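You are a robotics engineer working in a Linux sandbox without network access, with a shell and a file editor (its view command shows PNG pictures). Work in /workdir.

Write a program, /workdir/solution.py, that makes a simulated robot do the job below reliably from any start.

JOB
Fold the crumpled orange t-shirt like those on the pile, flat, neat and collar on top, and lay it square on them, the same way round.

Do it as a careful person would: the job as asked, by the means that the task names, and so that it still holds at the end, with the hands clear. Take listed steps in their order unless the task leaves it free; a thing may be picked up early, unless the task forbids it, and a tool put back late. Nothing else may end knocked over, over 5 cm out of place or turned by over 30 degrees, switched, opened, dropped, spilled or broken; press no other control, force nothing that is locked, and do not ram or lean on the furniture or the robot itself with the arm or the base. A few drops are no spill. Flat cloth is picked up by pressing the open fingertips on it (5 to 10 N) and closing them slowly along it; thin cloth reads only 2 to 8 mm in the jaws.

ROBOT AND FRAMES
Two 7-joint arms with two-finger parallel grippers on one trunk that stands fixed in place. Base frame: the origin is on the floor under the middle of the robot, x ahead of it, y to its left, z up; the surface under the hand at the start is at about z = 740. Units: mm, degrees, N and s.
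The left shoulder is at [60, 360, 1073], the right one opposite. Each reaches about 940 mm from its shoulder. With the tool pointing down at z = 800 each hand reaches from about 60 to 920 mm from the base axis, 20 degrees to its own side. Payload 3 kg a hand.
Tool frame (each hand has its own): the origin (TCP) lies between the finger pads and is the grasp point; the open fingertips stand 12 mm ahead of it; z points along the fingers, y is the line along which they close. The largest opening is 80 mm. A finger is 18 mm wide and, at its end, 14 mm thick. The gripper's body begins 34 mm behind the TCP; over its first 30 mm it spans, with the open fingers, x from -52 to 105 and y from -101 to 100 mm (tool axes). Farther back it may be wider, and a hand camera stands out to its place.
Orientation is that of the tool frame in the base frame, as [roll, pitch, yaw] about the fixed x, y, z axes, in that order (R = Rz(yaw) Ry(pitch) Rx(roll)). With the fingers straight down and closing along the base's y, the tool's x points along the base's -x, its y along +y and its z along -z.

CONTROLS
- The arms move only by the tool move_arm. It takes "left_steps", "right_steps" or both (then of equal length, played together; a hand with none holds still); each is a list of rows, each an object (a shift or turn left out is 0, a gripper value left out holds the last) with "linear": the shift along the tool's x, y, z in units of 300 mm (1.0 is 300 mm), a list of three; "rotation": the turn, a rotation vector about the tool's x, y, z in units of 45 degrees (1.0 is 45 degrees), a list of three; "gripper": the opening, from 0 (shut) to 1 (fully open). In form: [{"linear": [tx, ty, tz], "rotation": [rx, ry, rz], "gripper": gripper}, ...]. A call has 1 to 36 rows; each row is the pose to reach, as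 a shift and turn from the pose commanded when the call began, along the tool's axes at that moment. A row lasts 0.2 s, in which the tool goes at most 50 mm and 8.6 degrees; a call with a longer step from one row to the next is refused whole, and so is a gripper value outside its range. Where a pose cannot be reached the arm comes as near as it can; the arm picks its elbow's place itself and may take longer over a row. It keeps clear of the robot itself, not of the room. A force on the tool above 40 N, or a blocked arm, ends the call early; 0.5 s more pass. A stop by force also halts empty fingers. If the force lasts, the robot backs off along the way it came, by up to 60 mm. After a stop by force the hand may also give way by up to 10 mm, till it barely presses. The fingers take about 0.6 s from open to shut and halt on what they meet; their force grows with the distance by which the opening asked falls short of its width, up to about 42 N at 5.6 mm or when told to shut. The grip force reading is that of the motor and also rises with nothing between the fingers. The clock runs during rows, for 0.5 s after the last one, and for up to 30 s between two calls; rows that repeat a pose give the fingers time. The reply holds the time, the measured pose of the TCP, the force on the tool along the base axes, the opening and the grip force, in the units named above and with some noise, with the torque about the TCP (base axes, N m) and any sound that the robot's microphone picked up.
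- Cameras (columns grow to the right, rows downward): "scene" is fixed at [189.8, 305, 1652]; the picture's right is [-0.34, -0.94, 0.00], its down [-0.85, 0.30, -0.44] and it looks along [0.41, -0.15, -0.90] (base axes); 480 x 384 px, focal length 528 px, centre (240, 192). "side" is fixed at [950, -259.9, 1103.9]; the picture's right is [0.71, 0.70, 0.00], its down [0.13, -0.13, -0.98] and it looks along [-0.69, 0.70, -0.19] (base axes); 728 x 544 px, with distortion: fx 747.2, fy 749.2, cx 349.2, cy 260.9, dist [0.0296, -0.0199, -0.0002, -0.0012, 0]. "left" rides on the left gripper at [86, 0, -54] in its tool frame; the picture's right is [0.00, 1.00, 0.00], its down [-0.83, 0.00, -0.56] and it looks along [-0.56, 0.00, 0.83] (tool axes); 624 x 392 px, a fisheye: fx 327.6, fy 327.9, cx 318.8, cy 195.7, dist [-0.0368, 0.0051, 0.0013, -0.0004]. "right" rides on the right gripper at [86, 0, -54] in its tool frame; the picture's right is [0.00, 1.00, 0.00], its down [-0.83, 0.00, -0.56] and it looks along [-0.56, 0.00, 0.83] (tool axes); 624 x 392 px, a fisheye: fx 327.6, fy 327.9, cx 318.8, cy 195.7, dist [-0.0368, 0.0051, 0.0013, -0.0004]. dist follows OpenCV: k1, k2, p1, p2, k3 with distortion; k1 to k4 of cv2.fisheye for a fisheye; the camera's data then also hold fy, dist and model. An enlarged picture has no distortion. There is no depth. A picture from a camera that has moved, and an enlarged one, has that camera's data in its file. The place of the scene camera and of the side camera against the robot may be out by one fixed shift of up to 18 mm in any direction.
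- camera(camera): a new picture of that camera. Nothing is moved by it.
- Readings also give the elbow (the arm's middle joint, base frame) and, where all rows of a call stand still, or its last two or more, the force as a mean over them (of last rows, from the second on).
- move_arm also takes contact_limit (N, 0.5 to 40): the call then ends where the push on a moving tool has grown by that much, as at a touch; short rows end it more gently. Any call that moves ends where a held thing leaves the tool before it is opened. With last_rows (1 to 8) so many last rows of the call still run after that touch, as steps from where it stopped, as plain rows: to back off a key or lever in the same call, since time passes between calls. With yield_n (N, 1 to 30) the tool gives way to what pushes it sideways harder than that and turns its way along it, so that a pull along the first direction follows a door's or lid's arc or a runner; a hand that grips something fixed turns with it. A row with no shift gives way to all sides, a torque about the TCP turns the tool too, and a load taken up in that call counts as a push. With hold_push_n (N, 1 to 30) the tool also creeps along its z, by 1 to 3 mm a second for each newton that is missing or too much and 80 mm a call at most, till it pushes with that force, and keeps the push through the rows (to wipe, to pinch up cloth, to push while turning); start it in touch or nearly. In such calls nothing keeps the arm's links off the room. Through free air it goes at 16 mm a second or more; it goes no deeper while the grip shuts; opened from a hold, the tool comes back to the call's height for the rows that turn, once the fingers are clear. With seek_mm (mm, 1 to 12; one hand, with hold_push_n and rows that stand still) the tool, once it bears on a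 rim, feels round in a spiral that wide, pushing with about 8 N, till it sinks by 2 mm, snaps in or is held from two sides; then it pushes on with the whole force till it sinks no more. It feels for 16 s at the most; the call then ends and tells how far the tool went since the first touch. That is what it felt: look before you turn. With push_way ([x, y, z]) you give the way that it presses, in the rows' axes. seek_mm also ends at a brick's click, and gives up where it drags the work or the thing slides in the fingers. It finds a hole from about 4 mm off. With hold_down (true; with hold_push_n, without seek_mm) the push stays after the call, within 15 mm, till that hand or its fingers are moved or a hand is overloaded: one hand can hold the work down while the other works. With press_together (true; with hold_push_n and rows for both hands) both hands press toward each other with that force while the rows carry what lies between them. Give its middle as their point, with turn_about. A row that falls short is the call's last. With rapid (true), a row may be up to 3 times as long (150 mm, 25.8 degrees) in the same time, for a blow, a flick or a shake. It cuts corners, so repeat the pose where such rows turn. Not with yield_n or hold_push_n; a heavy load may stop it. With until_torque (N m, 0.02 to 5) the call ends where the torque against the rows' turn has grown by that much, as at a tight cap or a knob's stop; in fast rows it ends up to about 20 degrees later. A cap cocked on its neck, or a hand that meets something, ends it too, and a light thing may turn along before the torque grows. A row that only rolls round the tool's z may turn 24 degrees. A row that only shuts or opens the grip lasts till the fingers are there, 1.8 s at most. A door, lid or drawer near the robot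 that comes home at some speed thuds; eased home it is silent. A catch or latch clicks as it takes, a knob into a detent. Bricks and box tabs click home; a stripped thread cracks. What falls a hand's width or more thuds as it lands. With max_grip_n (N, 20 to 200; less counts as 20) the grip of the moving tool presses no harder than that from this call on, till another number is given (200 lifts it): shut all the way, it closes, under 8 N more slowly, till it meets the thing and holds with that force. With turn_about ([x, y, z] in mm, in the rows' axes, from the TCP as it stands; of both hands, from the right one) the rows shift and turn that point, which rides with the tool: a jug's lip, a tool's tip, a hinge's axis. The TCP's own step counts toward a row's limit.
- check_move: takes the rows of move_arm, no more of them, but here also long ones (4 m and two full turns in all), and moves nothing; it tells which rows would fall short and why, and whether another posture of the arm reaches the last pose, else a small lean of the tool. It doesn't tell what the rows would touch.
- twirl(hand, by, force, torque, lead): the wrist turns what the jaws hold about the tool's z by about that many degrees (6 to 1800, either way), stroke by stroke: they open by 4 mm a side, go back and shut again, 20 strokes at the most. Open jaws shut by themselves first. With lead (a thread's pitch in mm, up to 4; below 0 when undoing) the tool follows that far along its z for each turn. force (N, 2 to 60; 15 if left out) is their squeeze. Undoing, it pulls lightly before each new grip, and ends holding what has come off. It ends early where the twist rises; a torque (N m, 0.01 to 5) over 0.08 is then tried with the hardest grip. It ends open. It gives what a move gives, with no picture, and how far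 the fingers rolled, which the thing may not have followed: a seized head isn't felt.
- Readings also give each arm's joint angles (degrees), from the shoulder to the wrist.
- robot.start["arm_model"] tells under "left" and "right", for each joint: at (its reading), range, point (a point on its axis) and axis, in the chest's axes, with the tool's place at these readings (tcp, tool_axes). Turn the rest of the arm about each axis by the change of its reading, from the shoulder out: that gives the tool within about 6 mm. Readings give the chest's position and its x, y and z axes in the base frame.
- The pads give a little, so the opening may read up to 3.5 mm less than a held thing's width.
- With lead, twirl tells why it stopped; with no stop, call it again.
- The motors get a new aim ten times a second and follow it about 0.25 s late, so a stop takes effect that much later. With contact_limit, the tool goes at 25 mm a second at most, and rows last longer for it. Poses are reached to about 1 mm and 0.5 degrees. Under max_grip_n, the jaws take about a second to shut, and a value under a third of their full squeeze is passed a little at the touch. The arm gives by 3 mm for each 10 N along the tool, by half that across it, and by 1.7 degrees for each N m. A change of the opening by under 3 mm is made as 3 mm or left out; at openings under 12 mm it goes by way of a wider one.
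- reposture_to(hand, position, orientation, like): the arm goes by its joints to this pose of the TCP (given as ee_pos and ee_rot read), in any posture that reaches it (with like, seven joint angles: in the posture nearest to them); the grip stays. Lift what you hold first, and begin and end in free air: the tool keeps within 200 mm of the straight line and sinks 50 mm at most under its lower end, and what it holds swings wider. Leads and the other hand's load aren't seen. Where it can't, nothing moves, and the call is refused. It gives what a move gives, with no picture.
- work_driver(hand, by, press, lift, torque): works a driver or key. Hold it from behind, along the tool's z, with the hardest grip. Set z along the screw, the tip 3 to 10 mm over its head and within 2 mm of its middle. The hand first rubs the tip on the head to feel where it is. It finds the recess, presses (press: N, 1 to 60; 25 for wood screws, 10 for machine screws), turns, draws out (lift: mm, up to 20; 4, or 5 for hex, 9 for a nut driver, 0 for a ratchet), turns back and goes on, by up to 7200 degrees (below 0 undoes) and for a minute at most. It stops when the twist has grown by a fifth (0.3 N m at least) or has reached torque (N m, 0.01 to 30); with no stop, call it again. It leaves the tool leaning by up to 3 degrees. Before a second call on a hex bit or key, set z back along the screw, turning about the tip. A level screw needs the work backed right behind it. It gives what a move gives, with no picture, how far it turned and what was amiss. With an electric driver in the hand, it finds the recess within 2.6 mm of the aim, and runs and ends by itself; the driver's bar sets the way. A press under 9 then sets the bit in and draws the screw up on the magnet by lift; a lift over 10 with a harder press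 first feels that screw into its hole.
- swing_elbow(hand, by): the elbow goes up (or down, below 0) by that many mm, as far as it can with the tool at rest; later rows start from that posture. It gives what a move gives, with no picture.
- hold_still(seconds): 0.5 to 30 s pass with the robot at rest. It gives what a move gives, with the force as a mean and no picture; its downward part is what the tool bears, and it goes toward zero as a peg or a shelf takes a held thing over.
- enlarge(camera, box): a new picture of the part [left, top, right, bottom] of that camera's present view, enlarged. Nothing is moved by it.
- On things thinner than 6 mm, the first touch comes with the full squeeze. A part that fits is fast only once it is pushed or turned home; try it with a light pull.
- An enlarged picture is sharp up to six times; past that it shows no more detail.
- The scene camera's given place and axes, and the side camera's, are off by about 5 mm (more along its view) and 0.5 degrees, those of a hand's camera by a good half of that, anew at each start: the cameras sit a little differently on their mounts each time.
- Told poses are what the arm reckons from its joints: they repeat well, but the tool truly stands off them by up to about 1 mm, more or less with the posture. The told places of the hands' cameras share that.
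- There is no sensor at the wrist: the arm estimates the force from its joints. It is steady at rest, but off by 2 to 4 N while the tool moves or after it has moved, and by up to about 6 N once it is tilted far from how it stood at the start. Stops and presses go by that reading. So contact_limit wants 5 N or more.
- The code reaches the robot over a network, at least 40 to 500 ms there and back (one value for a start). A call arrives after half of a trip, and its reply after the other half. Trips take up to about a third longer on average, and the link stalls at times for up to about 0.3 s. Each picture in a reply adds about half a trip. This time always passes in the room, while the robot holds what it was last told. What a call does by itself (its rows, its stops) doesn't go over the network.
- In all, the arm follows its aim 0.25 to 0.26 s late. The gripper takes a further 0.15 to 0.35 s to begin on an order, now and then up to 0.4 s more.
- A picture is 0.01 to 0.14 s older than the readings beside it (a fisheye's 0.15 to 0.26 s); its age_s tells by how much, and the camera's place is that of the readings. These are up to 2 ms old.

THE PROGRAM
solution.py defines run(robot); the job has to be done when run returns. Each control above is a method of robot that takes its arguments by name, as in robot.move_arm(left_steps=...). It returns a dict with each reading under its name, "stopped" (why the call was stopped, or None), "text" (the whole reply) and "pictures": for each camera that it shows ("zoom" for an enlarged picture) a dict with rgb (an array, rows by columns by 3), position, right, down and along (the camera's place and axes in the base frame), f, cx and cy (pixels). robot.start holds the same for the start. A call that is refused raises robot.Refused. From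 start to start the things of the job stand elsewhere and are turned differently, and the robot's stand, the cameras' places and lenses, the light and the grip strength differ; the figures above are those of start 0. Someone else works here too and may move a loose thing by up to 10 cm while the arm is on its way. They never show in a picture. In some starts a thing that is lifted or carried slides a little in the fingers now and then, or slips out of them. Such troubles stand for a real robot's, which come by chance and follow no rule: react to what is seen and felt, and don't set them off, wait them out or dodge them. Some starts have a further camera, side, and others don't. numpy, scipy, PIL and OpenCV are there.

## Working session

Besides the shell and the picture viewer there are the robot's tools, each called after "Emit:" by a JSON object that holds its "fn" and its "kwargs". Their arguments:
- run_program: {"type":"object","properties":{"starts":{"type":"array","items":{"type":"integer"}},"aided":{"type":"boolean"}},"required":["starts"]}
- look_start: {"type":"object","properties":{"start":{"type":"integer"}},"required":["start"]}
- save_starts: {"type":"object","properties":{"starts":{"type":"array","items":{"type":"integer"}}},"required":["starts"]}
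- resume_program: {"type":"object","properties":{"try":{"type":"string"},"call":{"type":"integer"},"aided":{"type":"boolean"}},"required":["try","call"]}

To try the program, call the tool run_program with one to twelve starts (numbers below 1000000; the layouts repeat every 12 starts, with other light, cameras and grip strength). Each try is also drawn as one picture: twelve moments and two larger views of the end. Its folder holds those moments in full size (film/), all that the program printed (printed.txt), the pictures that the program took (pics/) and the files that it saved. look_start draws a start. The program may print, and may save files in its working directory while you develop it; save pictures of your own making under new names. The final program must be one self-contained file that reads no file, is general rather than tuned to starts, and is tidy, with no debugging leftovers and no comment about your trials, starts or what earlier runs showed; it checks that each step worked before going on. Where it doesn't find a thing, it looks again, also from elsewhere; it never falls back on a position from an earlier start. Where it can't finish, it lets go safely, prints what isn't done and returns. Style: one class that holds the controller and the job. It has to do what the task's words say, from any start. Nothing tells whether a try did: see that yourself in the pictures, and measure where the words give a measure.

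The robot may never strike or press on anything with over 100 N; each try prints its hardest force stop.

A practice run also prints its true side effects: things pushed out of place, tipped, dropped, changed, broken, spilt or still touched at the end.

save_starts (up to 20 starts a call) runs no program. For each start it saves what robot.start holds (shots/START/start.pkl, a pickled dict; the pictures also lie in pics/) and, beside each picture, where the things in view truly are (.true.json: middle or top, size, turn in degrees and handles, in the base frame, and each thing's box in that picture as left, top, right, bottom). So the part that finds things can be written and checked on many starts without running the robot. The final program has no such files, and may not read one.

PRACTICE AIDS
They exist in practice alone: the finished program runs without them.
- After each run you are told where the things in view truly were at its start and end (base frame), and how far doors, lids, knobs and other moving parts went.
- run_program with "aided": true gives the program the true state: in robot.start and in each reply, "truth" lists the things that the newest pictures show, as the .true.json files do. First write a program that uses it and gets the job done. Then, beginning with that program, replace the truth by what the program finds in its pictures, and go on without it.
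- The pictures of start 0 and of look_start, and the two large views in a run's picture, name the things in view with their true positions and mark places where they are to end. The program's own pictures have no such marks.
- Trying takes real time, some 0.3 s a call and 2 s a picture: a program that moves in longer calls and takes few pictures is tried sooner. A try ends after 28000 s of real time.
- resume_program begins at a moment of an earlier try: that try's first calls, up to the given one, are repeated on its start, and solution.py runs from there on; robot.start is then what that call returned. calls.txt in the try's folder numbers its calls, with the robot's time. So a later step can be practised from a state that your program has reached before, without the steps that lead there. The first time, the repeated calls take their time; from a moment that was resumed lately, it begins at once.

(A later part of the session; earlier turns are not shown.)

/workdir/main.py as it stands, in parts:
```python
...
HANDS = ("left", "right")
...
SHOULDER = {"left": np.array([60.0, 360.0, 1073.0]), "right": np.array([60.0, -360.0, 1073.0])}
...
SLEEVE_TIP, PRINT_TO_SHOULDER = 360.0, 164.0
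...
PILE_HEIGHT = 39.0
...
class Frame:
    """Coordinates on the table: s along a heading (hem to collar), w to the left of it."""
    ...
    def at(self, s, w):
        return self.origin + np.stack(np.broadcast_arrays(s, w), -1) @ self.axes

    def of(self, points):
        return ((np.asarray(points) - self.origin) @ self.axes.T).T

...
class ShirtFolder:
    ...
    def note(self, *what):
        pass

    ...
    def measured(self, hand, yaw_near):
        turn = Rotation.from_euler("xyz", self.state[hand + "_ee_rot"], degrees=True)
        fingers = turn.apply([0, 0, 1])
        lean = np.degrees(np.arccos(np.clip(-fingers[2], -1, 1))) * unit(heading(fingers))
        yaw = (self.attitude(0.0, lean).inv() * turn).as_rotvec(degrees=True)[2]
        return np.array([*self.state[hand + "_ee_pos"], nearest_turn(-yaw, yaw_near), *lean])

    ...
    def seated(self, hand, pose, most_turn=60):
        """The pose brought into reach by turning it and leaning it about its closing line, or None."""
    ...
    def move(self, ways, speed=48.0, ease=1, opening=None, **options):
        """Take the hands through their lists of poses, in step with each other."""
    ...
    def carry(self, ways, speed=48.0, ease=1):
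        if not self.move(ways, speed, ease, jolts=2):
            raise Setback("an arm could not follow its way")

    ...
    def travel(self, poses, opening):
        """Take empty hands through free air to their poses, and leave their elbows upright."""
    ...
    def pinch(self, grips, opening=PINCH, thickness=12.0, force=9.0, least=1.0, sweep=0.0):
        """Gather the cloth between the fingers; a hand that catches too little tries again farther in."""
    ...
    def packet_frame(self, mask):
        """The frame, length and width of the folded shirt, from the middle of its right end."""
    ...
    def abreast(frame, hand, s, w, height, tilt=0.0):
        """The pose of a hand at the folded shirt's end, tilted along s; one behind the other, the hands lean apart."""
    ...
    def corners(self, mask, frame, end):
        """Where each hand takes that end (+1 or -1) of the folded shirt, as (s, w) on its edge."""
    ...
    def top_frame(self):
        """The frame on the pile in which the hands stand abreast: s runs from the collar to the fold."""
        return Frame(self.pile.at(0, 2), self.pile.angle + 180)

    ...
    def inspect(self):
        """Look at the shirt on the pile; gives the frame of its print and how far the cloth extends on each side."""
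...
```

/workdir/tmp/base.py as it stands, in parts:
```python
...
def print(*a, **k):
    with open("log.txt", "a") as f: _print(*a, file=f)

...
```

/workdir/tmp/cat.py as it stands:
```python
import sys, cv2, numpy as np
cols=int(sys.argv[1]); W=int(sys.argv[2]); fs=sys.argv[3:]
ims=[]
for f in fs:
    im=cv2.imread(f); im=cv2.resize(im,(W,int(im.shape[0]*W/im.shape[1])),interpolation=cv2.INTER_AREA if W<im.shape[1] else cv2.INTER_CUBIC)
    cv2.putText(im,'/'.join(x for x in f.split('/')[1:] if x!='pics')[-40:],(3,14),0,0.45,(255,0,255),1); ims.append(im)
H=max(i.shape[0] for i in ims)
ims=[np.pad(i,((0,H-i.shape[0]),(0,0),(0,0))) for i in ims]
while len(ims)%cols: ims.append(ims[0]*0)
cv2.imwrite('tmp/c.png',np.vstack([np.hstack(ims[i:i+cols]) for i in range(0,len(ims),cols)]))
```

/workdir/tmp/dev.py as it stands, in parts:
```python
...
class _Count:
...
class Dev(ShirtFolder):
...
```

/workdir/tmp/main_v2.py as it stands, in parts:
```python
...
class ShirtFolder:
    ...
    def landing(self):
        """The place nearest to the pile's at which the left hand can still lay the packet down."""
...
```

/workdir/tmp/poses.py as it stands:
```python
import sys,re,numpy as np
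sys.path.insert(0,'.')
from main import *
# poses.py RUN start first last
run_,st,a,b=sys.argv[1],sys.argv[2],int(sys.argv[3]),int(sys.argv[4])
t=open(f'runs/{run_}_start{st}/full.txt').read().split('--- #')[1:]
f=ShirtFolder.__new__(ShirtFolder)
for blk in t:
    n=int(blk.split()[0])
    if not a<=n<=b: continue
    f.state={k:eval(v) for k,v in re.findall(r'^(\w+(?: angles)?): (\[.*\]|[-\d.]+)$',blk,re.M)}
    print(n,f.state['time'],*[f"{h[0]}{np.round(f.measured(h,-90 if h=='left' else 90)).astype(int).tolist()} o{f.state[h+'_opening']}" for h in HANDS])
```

View /workdir/tmp/c.png

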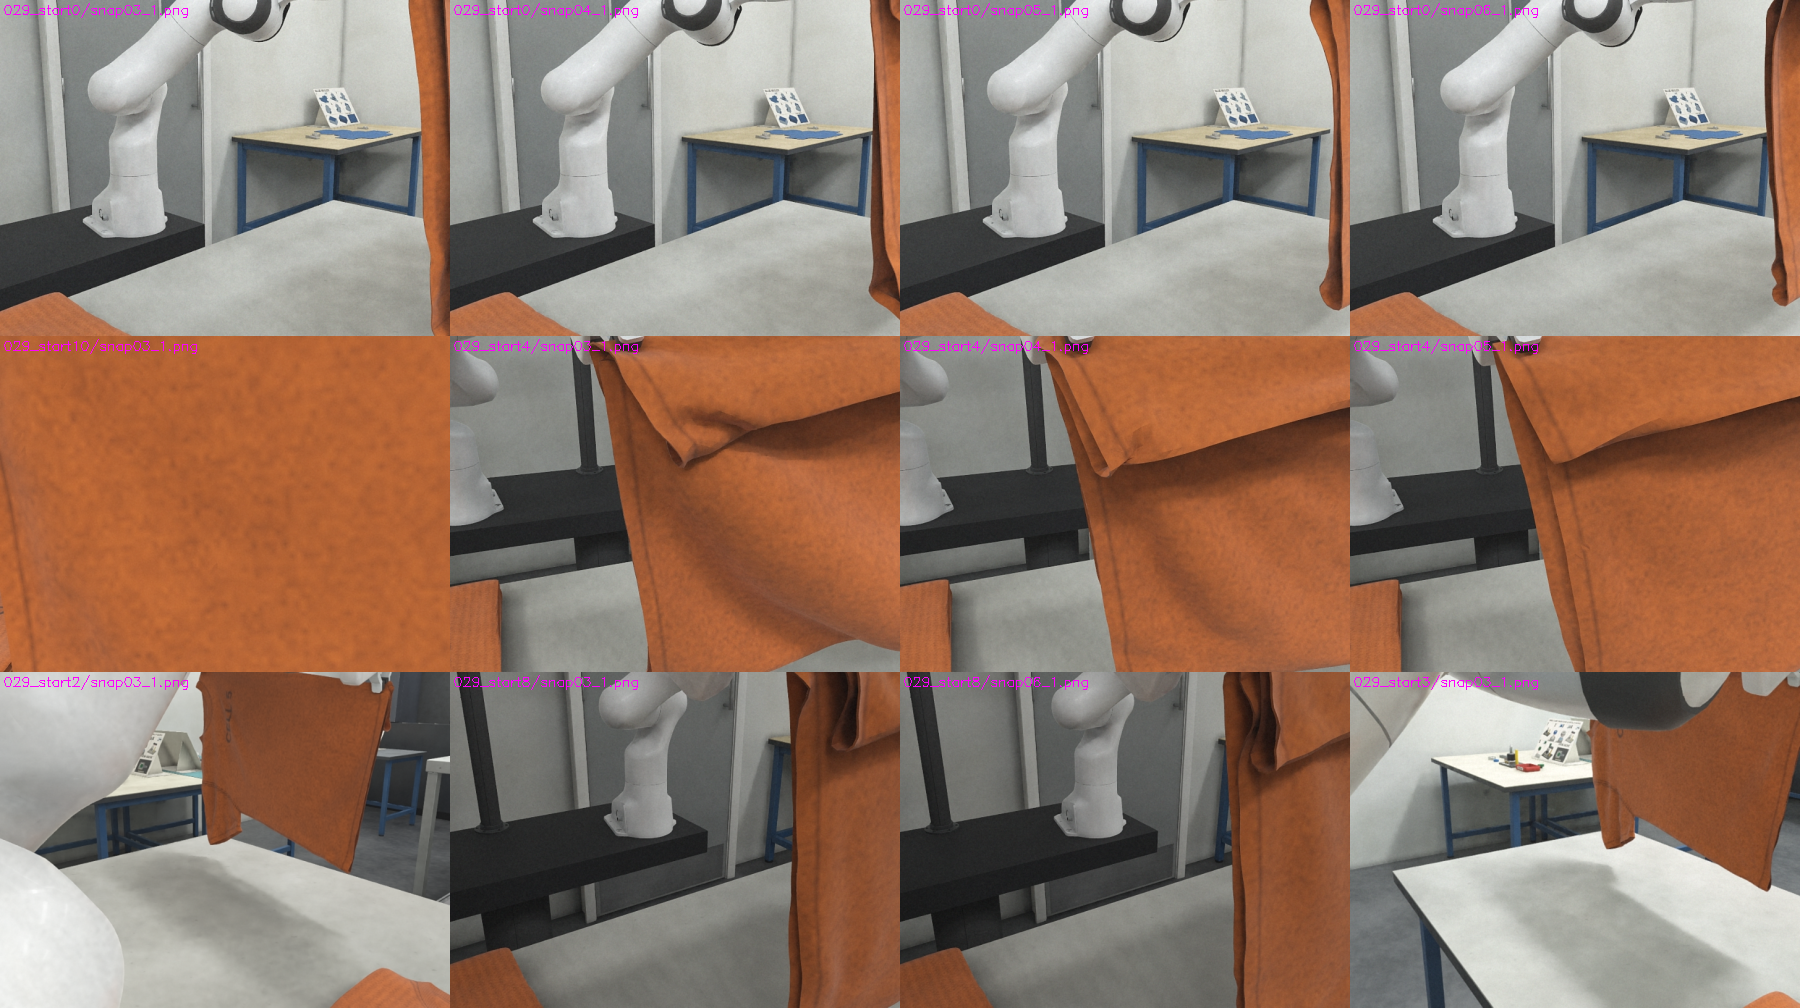

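```bash
cd /workdir && for s in 0 10 1 2 3 5 6 7 8 9 11; do echo "== $s"; awk '/^STEP fold_in_half/{p=1} p' runs/029_start$s/log.txt | grep -E "^(packet|corners|draw|SETBACK|aside)" | sed -n 1,7p | cut -c1-120 | tr '\n' ';'; echo; done; awk '/^STEP fold_in_half/{p=1} p' runs/029_start10/log.txt | sed -n 1,32p | cut -c1-190; tail -32 runs/029_start11/log.txt | cut -c1-20,70-260
```

```text
== 0
packet [462.  149.9] 90.0 657.0 273.4 2.0;corners [  -8. -107.] [ 18. 110.];corners [ 631. -109.] [647. 100.];draw 394.4 230.0 0.0;corners [ 281. -101.] [295. 100.];aside 0 54.0;packet [412.8 149.9] 75.0 336.0 289.7 2.9;
== 10
packet [460. 152.] 89.1 672.0 259.9 0.4;corners [  -7. -105.] [  8. 104.];corners [ 650. -110.] [651. 107.];draw 396.8 230.0 0.0;corners [ 268. -122.] [281.  91.];aside 0 34.0;packet [457.4 120.4] 83.8 339.0 274.6 -1.2;
== 1
packet [ 515.5 -219.9] 89.0 680.0 266.4 1.5;corners [  -1. -105.] [ -1. 106.];corners [ 655. -117.] [663. 112.];draw 90 50.0 0.0;corners [ 561. -124.] [573. 107.];aside 250 408.0;packet [527.8  34.7] 89.1 349.0 277.7 0.4;
== 2
packet [ 514.6 -177.4] 89.4 679.0 259.9 0.2;corners [  -4. -107.] [  0. 105.];corners [ 653. -120.] [657. 105.];draw 125 97.9 0.0;corners [ 551. -127.] [551. 102.];aside 155 318.0;packet [528.  44.] 90.0 351.0 274.0 0.0;
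== 3
packet [ 560.6 -134. ] 90.6 675.0 259.8 2.1;corners [  -6. -101.] [  1. 102.];corners [ 651. -113.] [654. 106.];draw 175 150.3 0.0;corners [ 485. -116.] [494. 101.];aside 200 212.0;packet [565.6  35.5] 89.7 339.0 269.9 3.0;
== 5
packet [ 550.6 -164.8] 90.2 679.0 262.8 1.7;corners [  -6. -101.] [  1. 100.];corners [ 657. -115.] [660. 104.];draw 150 73.0 0.0;corners [ 535. -115.] [532.  96.];aside 360 362.0;packet [557.5  37.3] 91.3 342.0 274.1 2.2;
== 6
packet [ 556.2 -160.9] 91.2 672.0 267.4 0.9;corners [  -6. -108.] [  4. 105.];corners [ 641. -115.] [656. 102.];draw 145 68.7 0.0;corners [ 509. -121.] [529.  88.];aside 355 386.0;packet [564.4  64.5] 92.0 343.0 278.2 0.8;
== 7
packet [ 521.7 -165. ] 90.9 672.0 258.7 0.8;corners [  -9. -105.] [  0. 104.];corners [ 654. -114.] [653. 103.];draw 125 117.8 0.0;corners [ 537. -128.] [537.  95.];aside 50 283.7;packet [526.5  56. ] 90.4 348.0 270.9 -0.9;
== 8
packet [546.8 -13. ] 90.6 667.0 240.4 2.2;corners [  0. -93.] [-1. 94.];corners [ 648. -106.] [647. 100.];draw 290 200.1 0.0;corners [ 372. -104.] [373. 105.];aside 85 120.9;packet [562.7  50.9] 94.4 341.0 256.4 4.4;
== 9
packet [ 512.  -163.8] 89.5 670.0 268.9 1.6;corners [  -4. -107.] [  4. 106.];corners [ 639. -125.] [657. 106.];draw 135 117.0 0.0;corners [ 527. -114.] [531. 107.];aside 50 271.2;packet [508.5  41.6] 87.4 351.0 282.5 0.0;
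== 11
packet [ 518.3 -292. ] 89.7 671.0 266.1 2.2;corners [  -4. -103.] [  1. 104.];corners [ 639. -118.] [650. 111.];draw 15 50.0 0.0;corners [ 641. -112.] [650. 113.];aside 355 500.0;packet [516.6  31.1] 88.5 345.0 276.2 3.1;
STEP fold_in_half 1 True
packet [460. 152.] 89.1 672.0 259.9 0.4
corners [  -7. -105.] [  8. 104.]
corners [ 650. -110.] [651. 107.]
  #75 t=163.1 (1311) l[563,157,834] F[3,-1,0] o47.8 j[16,123,40,-156] r[356,175,833] F[-1,-1,0] o48.0 j[2,117,30,89]
share left 5.5 1966
share right 1.7 1965
  #78 t=164.6 (1319) l[563,157,774] F[2,0,0] o47.8 j[14,122,34,-154] r[356,175,773] F[0,1,0] o48.0 j[0,115,24,92]
  #79 t=167.0 (1341) l[564,157,758] F[3,-2,3] o47.8 j[13,121,33,-154] r[357,176,759] F[0,0,2] o48.0 j[-1,114,23,93]
  #80 t=168.3 (1354) l[564,157,758] F[3,0,3] o47.8 j[13,121,33,-153] r[356,175,760] F[1,0,1] o48.0 j[-1,114,23,93]
dip left 4.5
dip right 5.6
  #81 t=169.1 (1362) l[564,156,756] F[1,-1,7] o47.8 j[12,120,34,-151] r[356,176,758] F[1,2,2] o48.0 j[-2,116,18,95]
  #82 t=172.5 (1401) l[564,166,757] F[2,-3,9] o4.6 j[12,121,34,-153] r[356,186,759] F[1,-2,6] o4.0 j[-2,114,19,94]
  #83 t=173.3 (1410) l[564,166,757] F[2,-3,9] o4.6 j[12,121,34,-153] r[356,186,759] F[0,-2,6] o4.0 j[-2,114,19,94]
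draw 396.8 230.0 0.0
  #84 t=178.1 (1472) l[562,-123,982] F[2,-1,-1] o4.2 j[24,67,86,-136] r[351,-108,981] F[1,0,0] o4.0 j[0,159,39,50]
  #86 t=181.4 (1513) l[566,185,958] F[1,-1,0] o4.2 j[17,128,46,-160] r[356,201,959] F[-1,0,0] o4.0 j[15,111,46,84]
map 6 after call 88 972.0 own [[517, 181, 966], [416, 223, 939], [527, 317, 745], [444, 260, 769]] neck [504.0, 430.0, 742.0] cor [[613, 402, 750], [346, 410, 757], [334, 67, 756], [590, 59,
corners [ 268. -122.] [281.  91.]
  #89 t=185.0 (1568) l[585,379,769] F[0,-1,4] o4.4 j[6,122,38,-179] r[371,393,772] F[1,0,1] o4.2 j[9,47,54,84]
  #91 t=191.1 (1646) l[585,379,769] F[1,0,0] o40.2 j[6,122,38,-179] r[372,393,771] F[0,1,0] o40.2 j[9,47,54,84]
  #92 t=193.0 (1669) l[586,442,848] F[2,0,-1] o40.4 j[6,122,47,-186] r[373,456,851] F[0,0,0] o40.2 j[6,46,39,89]
work [475.6 136. ]
  #93 t=199.4 (1673) l[498,640,1288] F[2,-2,-3] o80.0 j[-11,78,110,-32] r[455,136,1292] F[-1,2,0] o80.0 j[24,48,110,55]
pile [473.5 -93.9] 0.4 [356.  278.2]
map 7 after call 95 780.0 own [[540, 434, 745], [450, 411, 756], [529, 330, 745], [439, 299, 769]] neck [509.0, 440.0, 742.0] cor [[618, 413, 741], [351, 436, 748], [318, 143, 756], [583, 11
STEP lay_on_pile 1 True
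  #96 t=202.7 (1683) l[429,384,1290] F[2,-1,-1] o80.0 j[3,106,110,-5] r[443,-94,1292] F[-2,2,-1] o80.0 j[15,91,108,31]
pile [474. -95.] 0.0 [356. 282.]
aside 0 34.0
map 8 after call 98 780.0 own [[540, 434, 745], [450, 411, 756], [529, 330, 745], [439, 299, 769]] neck [509.0, 440.0, 742.0] cor [[618, 413, 741], [351, 436, 748], [318, 143, 756], [583, 11
  #211 t=397.6 (3287] r[530,-106,902] F[0,-1,3] o80.1 j[5,116,64,-37]
  #212 t=399.4 (3288] r[530,-112,758] F[0,2,3] o80.1 j[3,114,51,-29]
  #213 t=402.6 (3312] r[535,-249,764] F[0,1,3] o80.1 j[-4,127,42,-34] !! ['stopped in row 13 (right hand): the force on the tool passed its limit at 40 N (the readings are from after the stop); the commanded pos
  #215 t=404.7 (33181] r[532,-200,914] F[-1,1,2] o80.1 j[2,127,60,-43]
  #216 t=405.7 (33191] r[533,-200,980] F[0,0,0] o80.1 j[3,125,67,-47]
  #217 t=409.1 (33221] r[499,-405,1292] F[1,1,-1] o80.1 j[-10,94,110,-5]
pile [ 528. -397.] 0
  #220 t=413.1 (3328] r[537,-202,902] F[0,-2,4] o80.1 j[4,126,58,-41]
  #221 t=414.9 (3329] r[538,-207,758] F[0,-2,3] o80.1 j[-1,123,44,-31]
  #222 t=417.9 (3352] r[539,-333,763] F[0,0,2] o80.1 j[-8,132,35,-36] !! ['stopped in row 12 (right hand): the force on the tool passed its limit at 40 N (the readings are from after the stop); the commanded pos
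  #224 t=420.1 (3357] r[539,-284,913] F[0,-1,0] o80.1 j[-2,133,53,-46]
  #225 t=421.1 (3358] r[539,-284,980] F[0,-1,1] o80.1 j[-1,131,61,-52]
  #226 t=424.6 (33601] r[498,-497,1292] F[0,0,0] o80.1 j[-15,90,110,-15]
pile [ 528.5 -482.2]
  #229 t=428.6 (33651] r[542,-287,901] F[0,-2,3] o80.1 j[0,132,53,-45]
  #230 t=430.4 (33671] r[542,-292,758] F[-1,0,4] o80.1 j[-5,128,39,-34]
  #231 t=433.0 (33811] r[542,-389,762] F[-1,0,3] o80.1 j[-12,132,32,-37] !! ['stopped in row 10 (right hand): the force on the tool passed its limit at 40 N (the readings are from after the stop); the commanded 
  #233 t=435.2 (33861] r[543,-340,912] F[1,-1,0] o80.1 j[-5,135,50,-49]
  #234 t=436.2 (33861] r[544,-340,980] F[0,-1,1] o80.1 j[-4,134,58,-55]
  #235 t=439.6 (3388] r[498,-554,1291] F[0,-2,-2] o80.1 j[-19,87,110,-22]
pile [ 527.6 -538.1]
  #238 t=443.6 (3393 r[541,-343,902] F[1,-1,4] o80.1 j[-3,136,49,-48]
  #239 t=445.4 (3394 r[541,-348,757] F[0,0,4] o80.1 j[-9,131,34,-36]
  #240 t=448.4 (3414 r[540,-475,763] F[-1,7,15] o80.1 j[-17,133,26,-42]
  #242 t=450.5 (3419 r[540,-429,908] F[0,-2,0] o80.1 j[-11,138,44,-55]
  #243 t=451.5 (3420] r[540,-430,980] F[0,-1,2] o80.1 j[-10,137,53,-62]
  #244 t=455.0 (3422] r[497,-644,1291] F[0,-2,-1] o80.1 j[-24,78,110,-33]
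pile [ 527.4 -623.7]
  #247 t=459.3 (3427] r[536,-294,1062] F[1,0,4] o80.1 j[29,128,70,119]
  #248 t=460.1 (3427] r[536,-294,1062] F[1,1,4] o80.1 j[28,128,70,119]
  #249 t=462.2 (3428] r[536,-294,862] F[0,0,2] o80.1 j[113,136,39,101]
  #251 t=463.9 (3431] r[535,-294,1062] F[1,-1,1] o80.1 j[76,129,64,96]
```

```bash
cd /workdir && python tmp/poses.py 029 11 211 240; grep -A22 -e "--- #213 " runs/029_start11/full.txt | grep -E "right|stopped" | cut -c1-300; python tmp/cat.py 3 600 runs/029_start11/snap12_[1-4].png runs/029_start11/end_side.png runs/029_start8/end_side.png
```

```text
211 397.6 l[481, 380, 1290, 0, -15, 0] o80.1 r[530, -106, 902, 91, 1, -30] o80.1
212 399.4 l[481, 380, 1290, 0, -15, 0] o80.1 r[530, -112, 758, 91, 1, -30] o80.1
213 402.6 l[481, 380, 1290, 0, -15, 0] o80.1 r[535, -249, 764, 90, 0, -30] o80.1
215 404.7 l[481, 380, 1290, 0, -15, 0] o80.1 r[532, -200, 914, 91, 0, -30] o80.1
216 405.7 l[481, 381, 1290, 0, -15, 0] o80.1 r[533, -200, 980, 91, 0, -30] o80.1
217 409.1 l[481, 381, 1290, 0, -15, 0] o80.1 r[499, -405, 1292, 0, -15, 0] o80.1
220 413.1 l[481, 381, 1290, 0, -15, 0] o80.1 r[537, -202, 902, 89, 0, -30] o80.1
221 414.9 l[481, 381, 1290, 0, -15, 0] o80.1 r[538, -207, 758, 89, 0, -30] o80.1
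222 417.9 l[481, 380, 1290, 0, -15, 0] o80.1 r[539, -333, 763, 89, 0, -30] o80.1
224 420.1 l[481, 380, 1290, 0, -15, 0] o80.1 r[539, -284, 913, 89, 0, -30] o80.1
225 421.1 l[481, 380, 1290, 0, -15, 0] o80.1 r[539, -284, 980, 89, 0, -30] o80.1
226 424.6 l[481, 380, 1290, 0, -15, 0] o80.1 r[498, -497, 1292, 0, -15, 0] o80.1
229 428.6 l[481, 380, 1290, 0, -15, 0] o80.1 r[542, -287, 901, 88, 0, -30] o80.1
230 430.4 l[481, 380, 1290, 0, -15, 0] o80.1 r[542, -292, 758, 88, 0, -30] o80.1
231 433.0 l[481, 380, 1290, 0, -15, 0] o80.1 r[542, -389, 762, 88, 0, -30] o80.1
233 435.2 l[481, 380, 1290, 0, -15, 0] o80.1 r[543, -340, 912, 88, 0, -30] o80.1
234 436.2 l[481, 380, 1290, 0, -15, 0] o80.1 r[544, -340, 980, 88, 0, -30] o80.1
235 439.6 l[481, 380, 1290, 0, -15, 0] o80.1 r[498, -554, 1291, 0, -15, 0] o80.1
238 443.6 l[481, 380, 1290, 0, -15, 0] o80.1 r[541, -343, 902, 88, 0, -30] o80.1
239 445.4 l[481, 380, 1290, 0, -15, 0] o80.1 r[541, -348, 757, 88, 0, -30] o80.1
240 448.4 l[481, 381, 1290, 0, -15, 0] o80.1 r[540, -475, 763, 88, 0, -30] o80.1
--- #213 move_arm {'right_steps': 29} 
right_ee_pos: [535.1, -249.1, 764.1]
right_ee_rot: [179.3, -30.2, -89.4]
right_contact_force: [0.1, 1.0, 3.1]
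right_moment: [0.28, -0.18, 0.02]
right_opening: 80.1
right_gripper_force: 0.0
right_joint angles: [22.9, 30.5, -3.5, 127.2, -41.6, 41.9, -34.5]
right_elbow: [275.1, -275.3, 1302.9]
right joints allow a turn about the tool's z of: [220.0, -180.0]
stopped in row 13 (right hand): the force on the tool passed its limit at 40 N (the readings are from after the stop); the commanded pose is now the measured one
```

View /workdir/tmp/c.png

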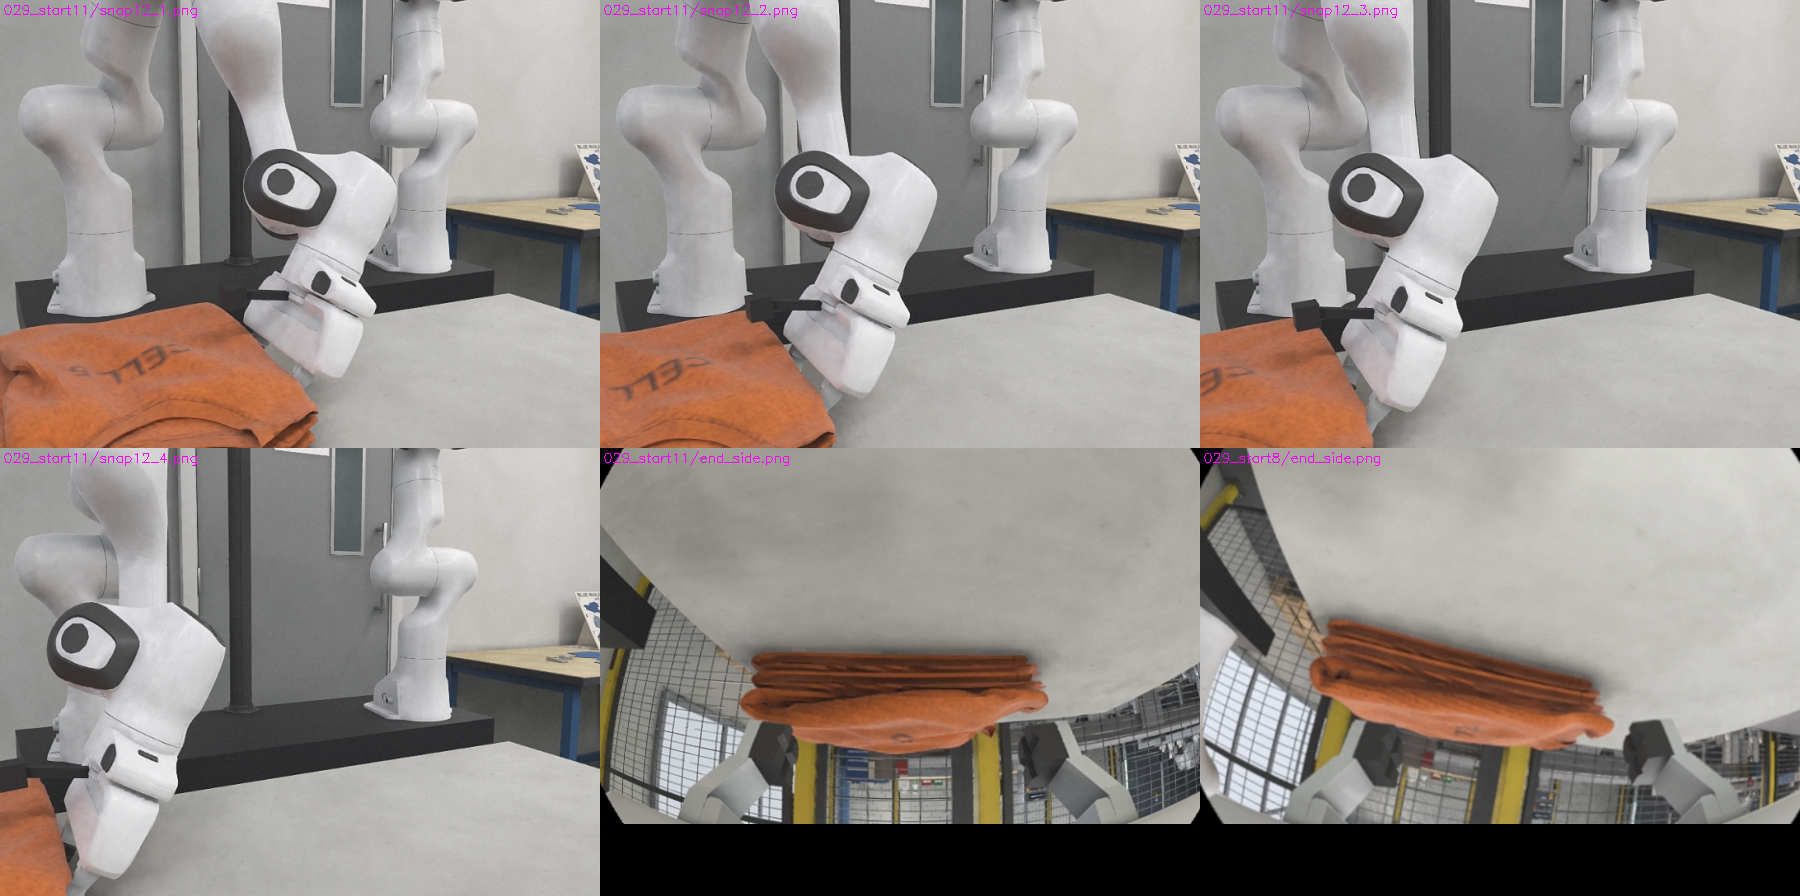

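```bash
cd /workdir && cat > tmp/t.py <<'E'
import sys,cv2,numpy as np
sys.path.insert(0,'.')
from main import *
np.set_printoptions(precision=1,suppress=True,legacy="1.25")
f=ShirtFolder.__new__(ShirtFolder); f.right_edge=-380
for d in ('runs/029_start10/map08.png','runs/029_start0/map12.png'):
    m=cv2.imread(d,-1)[...,3]==255
    frame,_,_=f.packet_frame(m); c=f.corners(m,frame,1); print(frame.origin,frame.angle,c)
    for hand,(s,w) in c.items():
        p=f.abreast(frame,hand,s-20,w,0,-4); print(hand,p,np.linalg.norm(p[:2]-SHOULDER[hand][:2]),f.seated(hand,p))
E
python tmp/t.py; python tmp/grid.py 029 10 5,6,8 ; cp tmp/c.png tmp/c1.png; python tmp/grid.py 029 0 9,10,12; cp tmp/c.png tmp/c2.png; python tmp/cat.py 4 420 tmp/c1.png tmp/c2.png runs/029_start10/snap05_1.png runs/029_start0/snap09_1.png
```

```text
[457.4 120.4] 83.76437121408665 {'left': array([ 323., -107.]), 'right': array([316., 110.])}
left [ 596.7  410.   752.  -186.2   -9.2   -3. ] 539.0382829986004 [ 596.7  410.   752.  -186.2   -9.2   -3. ]
right [380.2 426.6 752.   -6.2  14.4  -5.6] 849.2599288238212 None
[412.8 149.9] 75.0256618424324 {'left': array([ 301., -112.]), 'right': array([315., 118.])}
left [ 593.7  392.5  752.  -195.   -10.1   -1.4] 534.6388394508408 [ 593.7  392.5  752.  -195.   -10.1   -1.4]
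right [375.1 465.4 752.  -15.   13.   -7.6] 883.5105809394431 None
```

View /workdir/tmp/c.png

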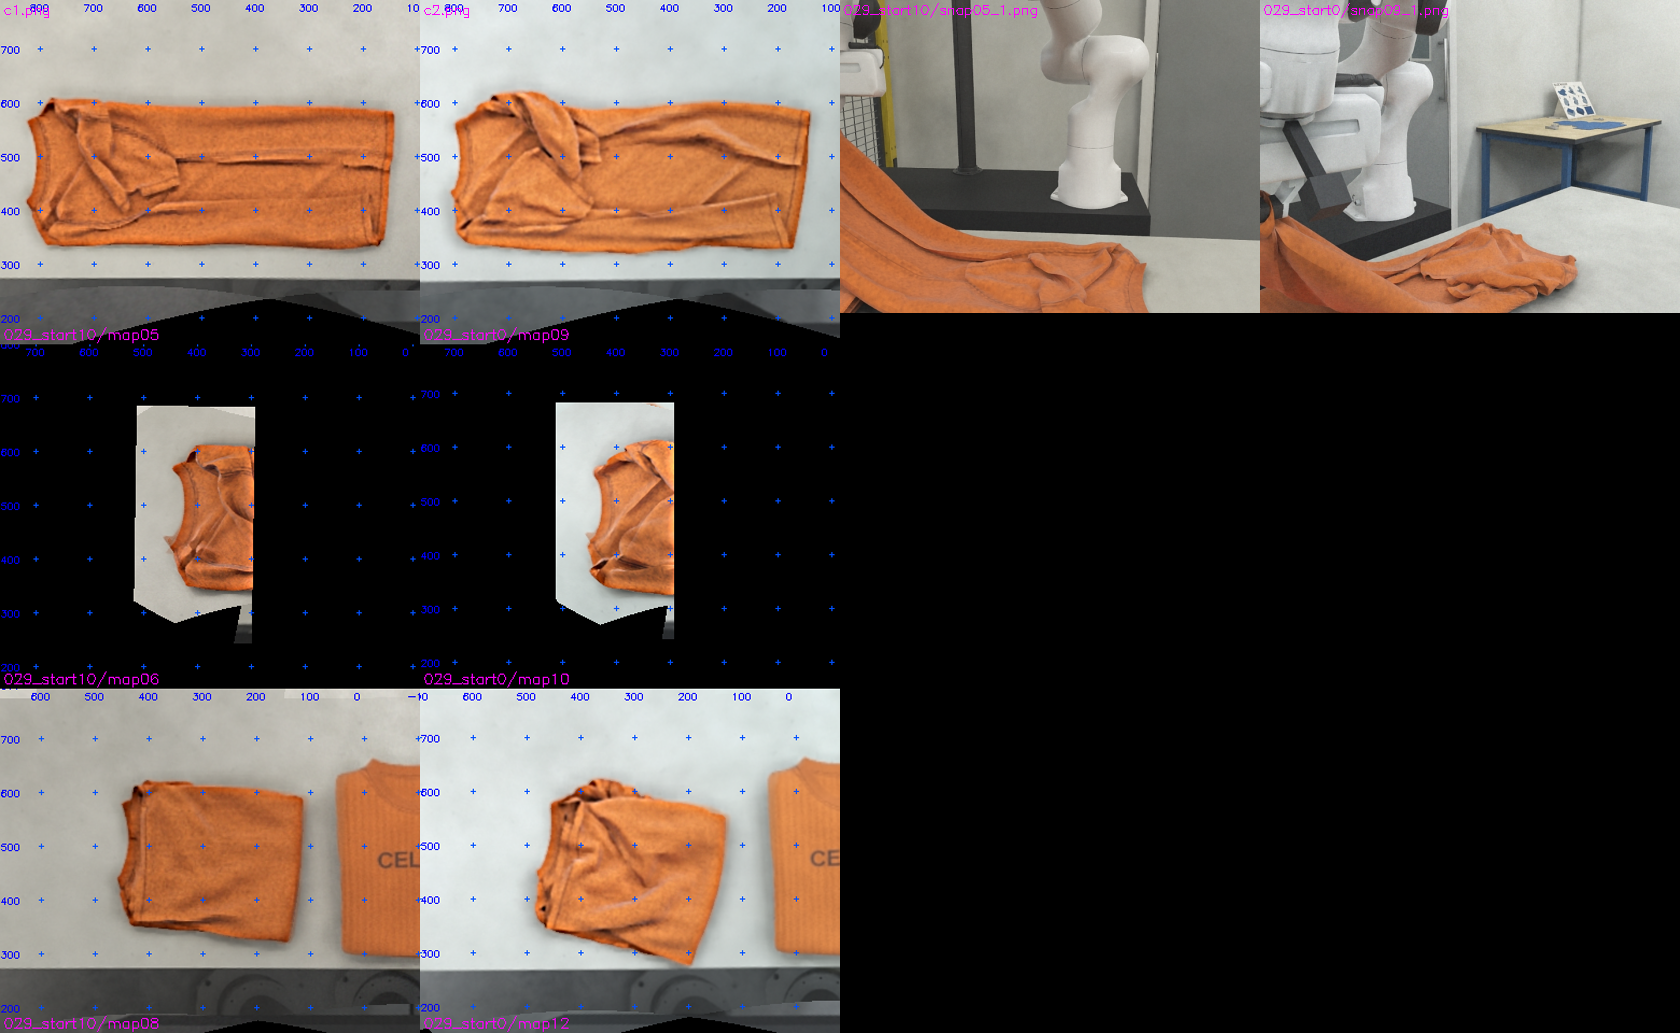

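```bash
cd /workdir && awk '/^STEP fold_in_half/{p=1} p' runs/029_start0/log.txt | sed -n 10,26p | cut -c1-290; python tmp/poses.py 029 0 150 172; python tmp/poses.py 029 10 84 92; python tmp/cat.py 3 600 runs/029_start0/snap09_1.png runs/029_start0/snap10_1.png runs/029_start10/snap06_1.png
```

```text
  #161 t=361.5 (2849) l[569,157,755] F[3,-1,6] o48.1 j[13,120,32,-152] r[352,183,757] F[-2,0,3] o48.1 j[0,113,23,94]
dip left 1.5
dip right 3.1
  #162 t=362.6 (2857) l[569,157,755] F[3,-1,6] o48.1 j[14,120,32,-153] r[352,183,757] F[0,-2,4] o47.9 j[0,113,22,94]
  #163 t=365.2 (2878) l[569,165,755] F[1,-4,7] o5.4 j[14,121,31,-154] r[352,193,758] F[-1,-2,5] o3.6 j[0,111,23,94]
  #164 t=366.3 (2885) l[569,165,755] F[1,-4,7] o5.4 j[14,121,31,-154] r[352,193,758] F[-1,-2,5] o3.6 j[0,111,23,94]
draw 394.4 230.0 0.0
  #165 t=371.6 (2930) l[569,-123,982] F[1,-3,0] o3.1 j[27,66,86,-134] r[352,-97,984] F[-1,0,-1] o3.4 j[1,158,39,50]
  #167 t=375.6 (2966) l[568,174,952] F[0,-2,0] o3.1 j[18,128,44,-158] r[352,200,953] F[0,-1,0] o3.4 j[18,112,46,84]
map 10 after call 169 965.0 own [[560, 172, 965], [377, 201, 950], [506, 309, 753], [520, 219, 763]] neck [507.0, 432.0, 742.0] cor [[567, 438, 745], [349, 421, 762], [306, 83, 753], [596, 57, 770]] {True: ([480.0, -94.0], -89.0), False: ([486.0, -102.0], -91.0)}
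corners [ 281. -101.] [295. 100.]
  #170 t=380.5 (3007) l[562,392,769] F[2,-3,1] o3.1 j[7,125,39,-178] r[362,404,770] F[-2,-2,0] o3.4 j[9,45,53,84]
  #172 t=382.6 (3027) l[562,392,770] F[2,-3,1] o40.0 j[7,125,39,-178] r[362,404,768] F[-1,-1,1] o40.3 j[9,45,53,84]
  #173 t=384.9 (3045) l[562,454,849] F[1,-3,0] o40.0 j[7,125,49,-186] r[362,468,847] F[-1,-1,0] o40.5 j[6,44,37,90]
work [478.5 132.5]
  #174 t=391.4 (3050) l[498,635,1289] F[2,-3,0] o80.1 j[-8,79,110,-31] r[458,137,1292] F[-1,0,-1] o80.1 j[25,43,112,56]
pile [478.4 -93.8] 0.5 [354.2 274.5]
150 337.4 l[401, 586, 844, -141, 0, 0] o40.1 r[440, 179, 846, 102, 0, 0] o40.1
151 338.9 l[414, 591, 901, -122, -2, 0] o80.1 r[442, 172, 903, 89, -2, 0] o80.1
152 343.2 l[496, 632, 1291, 0, -15, 0] o80.1 r[455, 132, 1292, 0, -12, 4] o80.1
153 346.5 l[496, 635, 1292, 0, -15, 0] o80.1 r[456, 131, 1292, 0, -12, 4] o80.1
156 354.6 l[571, 158, 832, -180, -7, 0] o47.9 r[352, 181, 835, 0, 15, 0] o47.9
159 357.3 l[571, 158, 772, -180, -7, 0] o47.9 r[352, 182, 774, 0, 15, 0] o47.9
160 360.3 l[572, 157, 755, -180, -7, 0] o47.9 r[352, 183, 758, 0, 15, 1] o47.9
161 361.5 l[569, 157, 755, -180, -7, 0] o48.1 r[352, 183, 757, 0, 15, 1] o48.1
162 362.6 l[569, 157, 755, -180, -7, 0] o48.1 r[352, 183, 757, 0, 15, 1] o47.9
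163 365.2 l[569, 165, 755, -180, -7, -1] o5.4 r[352, 193, 758, 0, 15, 1] o3.6
164 366.3 l[569, 165, 755, -180, -7, -1] o5.4 r[352, 193, 758, 0, 15, 1] o3.6
165 371.6 l[569, -123, 982, -180, -20, -1] o3.1 r[352, -97, 984, 0, 8, -1] o3.4
167 375.6 l[568, 174, 952, -180, 0, 0] o3.1 r[352, 200, 953, 0, 15, -1] o3.4
170 380.5 l[562, 392, 769, -180, -14, 0] o3.1 r[362, 404, 770, 1, 17, 5] o3.4
172 382.6 l[562, 392, 770, -180, -14, 0] o40.0 r[362, 404, 768, 1, 17, 5] o40.3
84 178.1 l[562, -123, 982, -181, -20, 0] o4.2 r[351, -108, 981, -1, 8, 0] o4.0
86 181.4 l[566, 185, 958, -181, -1, 0] o4.2 r[356, 201, 959, -1, 15, 0] o4.0
89 185.0 l[585, 379, 769, -181, -12, 0] o4.4 r[371, 393, 772, -1, 16, 3] o4.2
91 191.1 l[585, 379, 769, -181, -12, 0] o40.2 r[372, 393, 771, -1, 16, 3] o40.2
92 193.0 l[586, 442, 848, -181, -11, 0] o40.4 r[373, 456, 851, -1, 23, 20] o40.2
```

View /workdir/tmp/c.png

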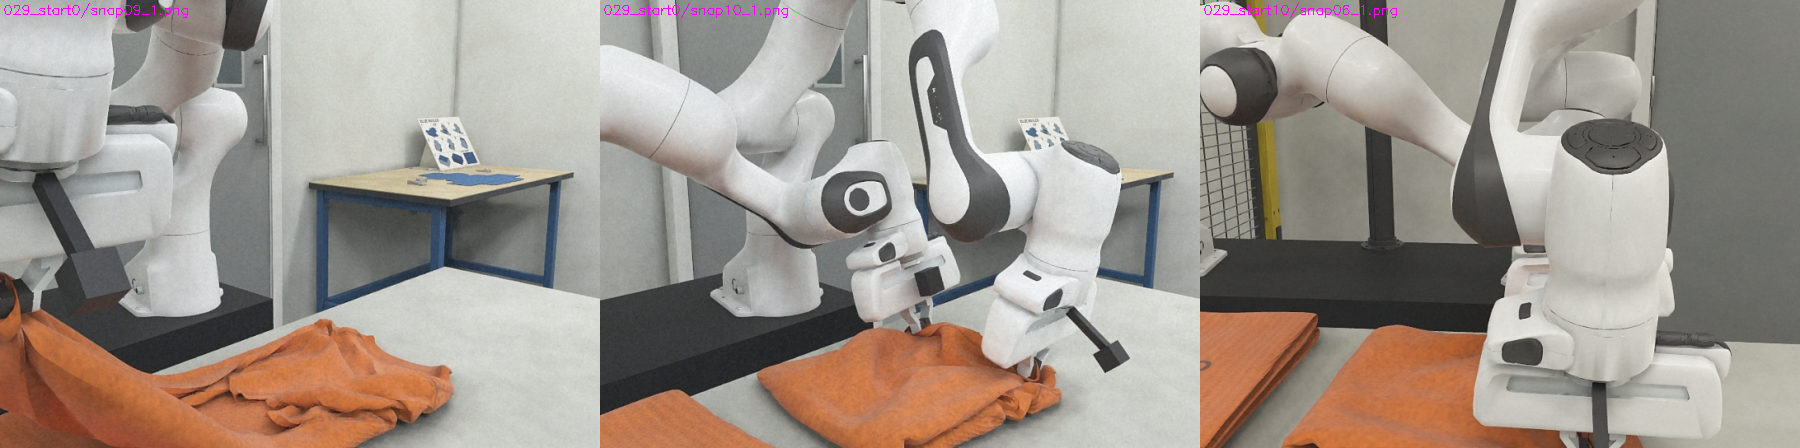

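```bash
cd /workdir && grep -E "^(table|work|pile )" runs/029_start3/log.txt | tail -5; grep -E "^(table)" runs/029_start3/log.txt
cat > tmp/probe_tug.py <<'E'

def run(robot):
    f = Dev(_Count(robot)); f.aim = {h: f.measured(h, 0) for h in HANDS}
    f.pile, f.pile_size, f.work, f.near_edge, f.right_edge = Frame(*PILE), (354, 280), np.array([568., -116]), 418, -630
    logo, extent = f.inspect()
    s, skew = f.pile.of(logo.origin)[0], 50 * np.radians(logo.angle - f.pile.angle)
    start = s + PRINT_TO_SHOULDER - 12
    starts = {"left": start - skew, "right": start + skew}
    top, ws = f.top_frame(), {"left": -110, "right": 110}
    f.middle = f.pile.at(-100, 0)
    def shot(tag):
        Dev.k += 1; f.note("hands"); x = f.robot.shirt
        own = np.array(x["own_corners"]); cor = np.array(x["corners"])
        f.note("AT", Dev.k, tag, np.int32(np.column_stack([*f.pile.of(own[:, :2]), own[:, 2]])).tolist(), np.int32(np.column_stack([*f.pile.of(cor[:, :2]), cor[:, 2]])).tolist())
    f.travel({h: f.abreast(top, h, -starts[h], 1.45 * w, PILE_HEIGHT + 100) for h, w in ws.items()}, 80)
    f.move({h: [f.abreast(top, h, -starts[h], 1.55 * w, PILE_HEIGHT + 20)] for h, w in ws.items()}); shot("before")
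    f.move({h: [f.abreast(top, h, -starts[h], 1.45 * w, PILE_HEIGHT + 100)] for h, w in ws.items()})
    f.pinch({h: f.abreast(top, h, -starts[h], w, PILE_HEIGHT) for h, w in ws.items()}, 40, 36, 5, 2.0, 0.5); shot("grip")
    for along, height in ((0.0, 22), (0.1, 38), (0.35, 38), (0.6, 38), (0.88, 38)):
        f.carry({h: [f.abreast(top, h, -np.interp(along, [0, 1], [starts[h], 148]), 1.02 * w, PILE_HEIGHT + height)] for h, w in ws.items()}, 16); shot(along)
E
grep -E "^pile " runs/029_start3/log.txt | tail -3
```

```text
work [ 568.  -116.8]
pile [ 621.3 -344.9] 0.5 [356.3 276.3]
pile [ 623. -347.] 0.0 [354. 282.]
pile [ 624.6 -150.8] 1.5 [355.3 280.3]
pile [ 635.  -334.7] 0.4 [363.3 296.7]
table 418.0 664.0 -632.0
pile [ 623. -347.] 0.0 [354. 282.]
pile [ 624.6 -150.8] 1.5 [355.3 280.3]
pile [ 635.  -334.7] 0.4 [363.3 296.7]
```

```bash
cd /workdir && (cat main.py tmp/dev.py tmp/probe_tug.py; echo "PILE = ((624.6,-150.8),1.5)") > solution.py && python -c "import solution" && sed -n 146,151p runs/029_start3/calls.txt
```

```text
146 285.3 s swing_elbow
147 288.9 s move_arm
148 289.0 s camera
149 289.2 s camera
150 293.1 s move_arm
151 293.2 s camera
```

Emit:
{"fn": "resume_program", "kwargs": {"try": "029_start3", "call": 147, "aided": true}}

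```text
start 3: the program ran to its end; ended at 319 s after 34 calls; force stops 0; side effects: shirt pile was pushed out of place; shirt is still touched; picture: runs/030_start3/film.png
truly, at the start (base frame, mm): orange t-shirt middle [669.0, 113.0, 768.0], its own corners (two of the hem, then the upper outer ends) [[592.0, -105.0, 745.0], [490.0, 326.0, 742.0], [778.0, 147.0, 745.0], [755.0, 75.0, 741.0]], the middle of its top edge [730.0, 139.0, 779.0], 27% lying open; folded orange t-shirt middle [630.0, -344.0, 769.0], turned -89.0 degrees; folded orange t-shirt middle [636.0, -352.0, 749.0], turned -91.0 degrees
truly, at the end (base frame, mm): orange t-shirt middle [618.0, -147.0, 794.0], its own corners (two of the hem, then the upper outer ends) [[767.0, -101.0, 809.0], [756.0, -211.0, 817.0], [666.0, -95.0, 803.0], [594.0, -148.0, 784.0]], the middle of its top edge [769.0, -140.0, 838.0], 27% lying open; folded orange t-shirt middle [633.0, -148.0, 769.0], turned -88.0 degrees; folded orange t-shirt middle [639.0, -152.0, 749.0], turned -91.0 degrees
```

```bash
cd /workdir; cut -c1-250 runs/030_start3/log.txt | grep -v "^share"; python tmp/cat.py 2 950 runs/030_start3/hands*.png
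```

```text
  #1 t=289.9 (791) l[518,379,1292] F[-1,-1,-1] o79.9 j[-2,90,110,-2] r[595,-151,1292] F[0,2,0] o79.7 j[5,56,118,22]
map 1 after call 3 826.0 own [[669, -104, 794], [676, -209, 803], [588, -101, 800], [527, -154, 784]] neck [695.0, -143.0, 797.0] cor [[727, -263, 794], [714, -17, 794], [411, -25, 755], [426, -300, 760]] {}
inspect [-90.6   2.3] 2.4 [177.7 208.2 141.8 143.5] front [151. 155. 172. 164. 172. 157. 153.] back [-204. -207. -208.] left [137. 141. 136.] right [-144. -136. -137.]
  #4 t=294.2 (797) l[679,12,890] F[-1,-1,0] o79.9 j[14,87,54,-53] r[693,-306,891] F[-1,2,1] o79.7 j[7,108,44,-84]
  #5 t=295.3 (798) l[679,22,811] F[0,0,0] o79.9 j[13,88,46,-53] r[693,-317,812] F[-1,1,1] o79.7 j[5,108,36,-84]
AT 2 before [[45, 45, 794], [49, -59, 803], [-35, 50, 800], [-97, 0, 784]] [[99, -114, 794], [92, 131, 794], [-210, 131, 755], [-202, -143, 760]]
  #8 t=297.5 (800) l[679,12,890] F[0,0,-1] o79.9 j[14,87,54,-53] r[693,-306,890] F[-2,1,1] o79.7 j[6,108,44,-84]
  #9 t=298.8 (801) l[680,-37,886] F[-1,0,0] o39.8 j[14,77,58,-50] r[692,-257,886] F[0,1,0] o39.6 j[7,107,45,-79]
  #12 t=300.5 (805) l[680,-37,826] F[0,0,0] o39.8 j[13,77,53,-49] r[692,-256,826] F[-1,1,2] o39.6 j[7,106,38,-78]
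  #13 t=304.1 (824) l[681,-38,801] F[0,1,2] o40.1 j[13,76,50,-49] r[692,-256,801] F[0,1,4] o39.8 j[6,106,36,-78]
  #14 t=305.6 (832) l[680,-37,802] F[1,0,1] o39.8 j[13,77,50,-49] r[692,-256,800] F[0,1,4] o39.8 j[7,106,36,-78]
dip left 49.8
dip right 48.3
  #15 t=306.6 (838) l[682,-37,800] F[-1,0,6] o39.8 j[16,64,65,-54] r[694,-256,800] F[2,1,11] o39.8 j[8,96,51,-79]
  #16 t=309.9 (862) l[674,-38,799] F[2,-1,4] o3.1 j[16,67,64,-53] r[686,-257,798] F[4,2,10] o3.6 j[8,98,50,-79]
  #17 t=310.8 (867) l[674,-38,799] F[3,-1,4] o3.1 j[16,67,64,-53] r[686,-257,799] F[4,2,10] o3.6 j[8,98,50,-79]
AT 3 grip [[42, 45, 793], [52, -62, 797], [-36, 50, 800], [-97, 0, 784]] [[82, -116, 780], [78, 122, 792], [-210, 131, 755], [-202, -142, 759]]
  #20 t=312.4 (880) l[680,-35,813] F[-1,-1,-1] o3.1 j[13,77,52,-49] r[690,-260,812] F[-1,2,1] o3.6 j[6,107,37,-77]
AT 4 0.0 [[48, 46, 796], [55, -64, 805], [-33, 50, 800], [-97, 0, 784]] [[87, -118, 783], [76, 130, 794], [-210, 132, 759], [-204, -142, 763]]
  #23 t=313.9 (892) l[689,-34,829] F[-1,-1,-1] o2.9 j[13,75,54,-50] r[698,-259,828] F[-1,2,1] o3.6 j[7,105,39,-77]
AT 5 0.1 [[67, 43, 814], [63, -63, 817], [-25, 51, 801], [-92, 0, 784]] [[97, -114, 791], [72, 139, 820], [-209, 132, 771], [-204, -141, 772]]
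  #26 t=315.4 (903) l[711,-34,829] F[-2,-1,-1] o2.9 j[13,67,57,-51] r[719,-259,827] F[-2,1,1] o3.6 j[7,100,42,-78]
AT 6 0.3 [[99, 45, 812], [84, -64, 817], [-4, 52, 802], [-75, 0, 784]] [[93, -137, 817], [95, 140, 820], [-196, 131, 764], [-196, -140, 798]]
  #29 t=317.0 (915) l[733,-33,829] F[-1,-1,-1] o2.9 j[13,58,61,-53] r[740,-258,828] F[-1,1,1] o3.6 j[7,94,44,-78]
AT 7 0.6 [[119, 45, 809], [105, -63, 817], [17, 53, 803], [-53, 2, 784]] [[114, -137, 817], [117, 139, 819], [-188, 132, 784], [-171, -140, 797]]
  #32 t=318.7 (927) l[758,-32,828] F[-1,-1,0] o2.9 j[12,48,63,-55] r[764,-258,828] F[-2,1,0] o3.6 j[7,87,48,-79]
AT 8 0.9 [[143, 46, 809], [129, -63, 817], [42, 54, 803], [-30, 3, 784]] [[138, -137, 817], [142, 140, 820], [-165, 135, 790], [-147, -138, 798]]
```

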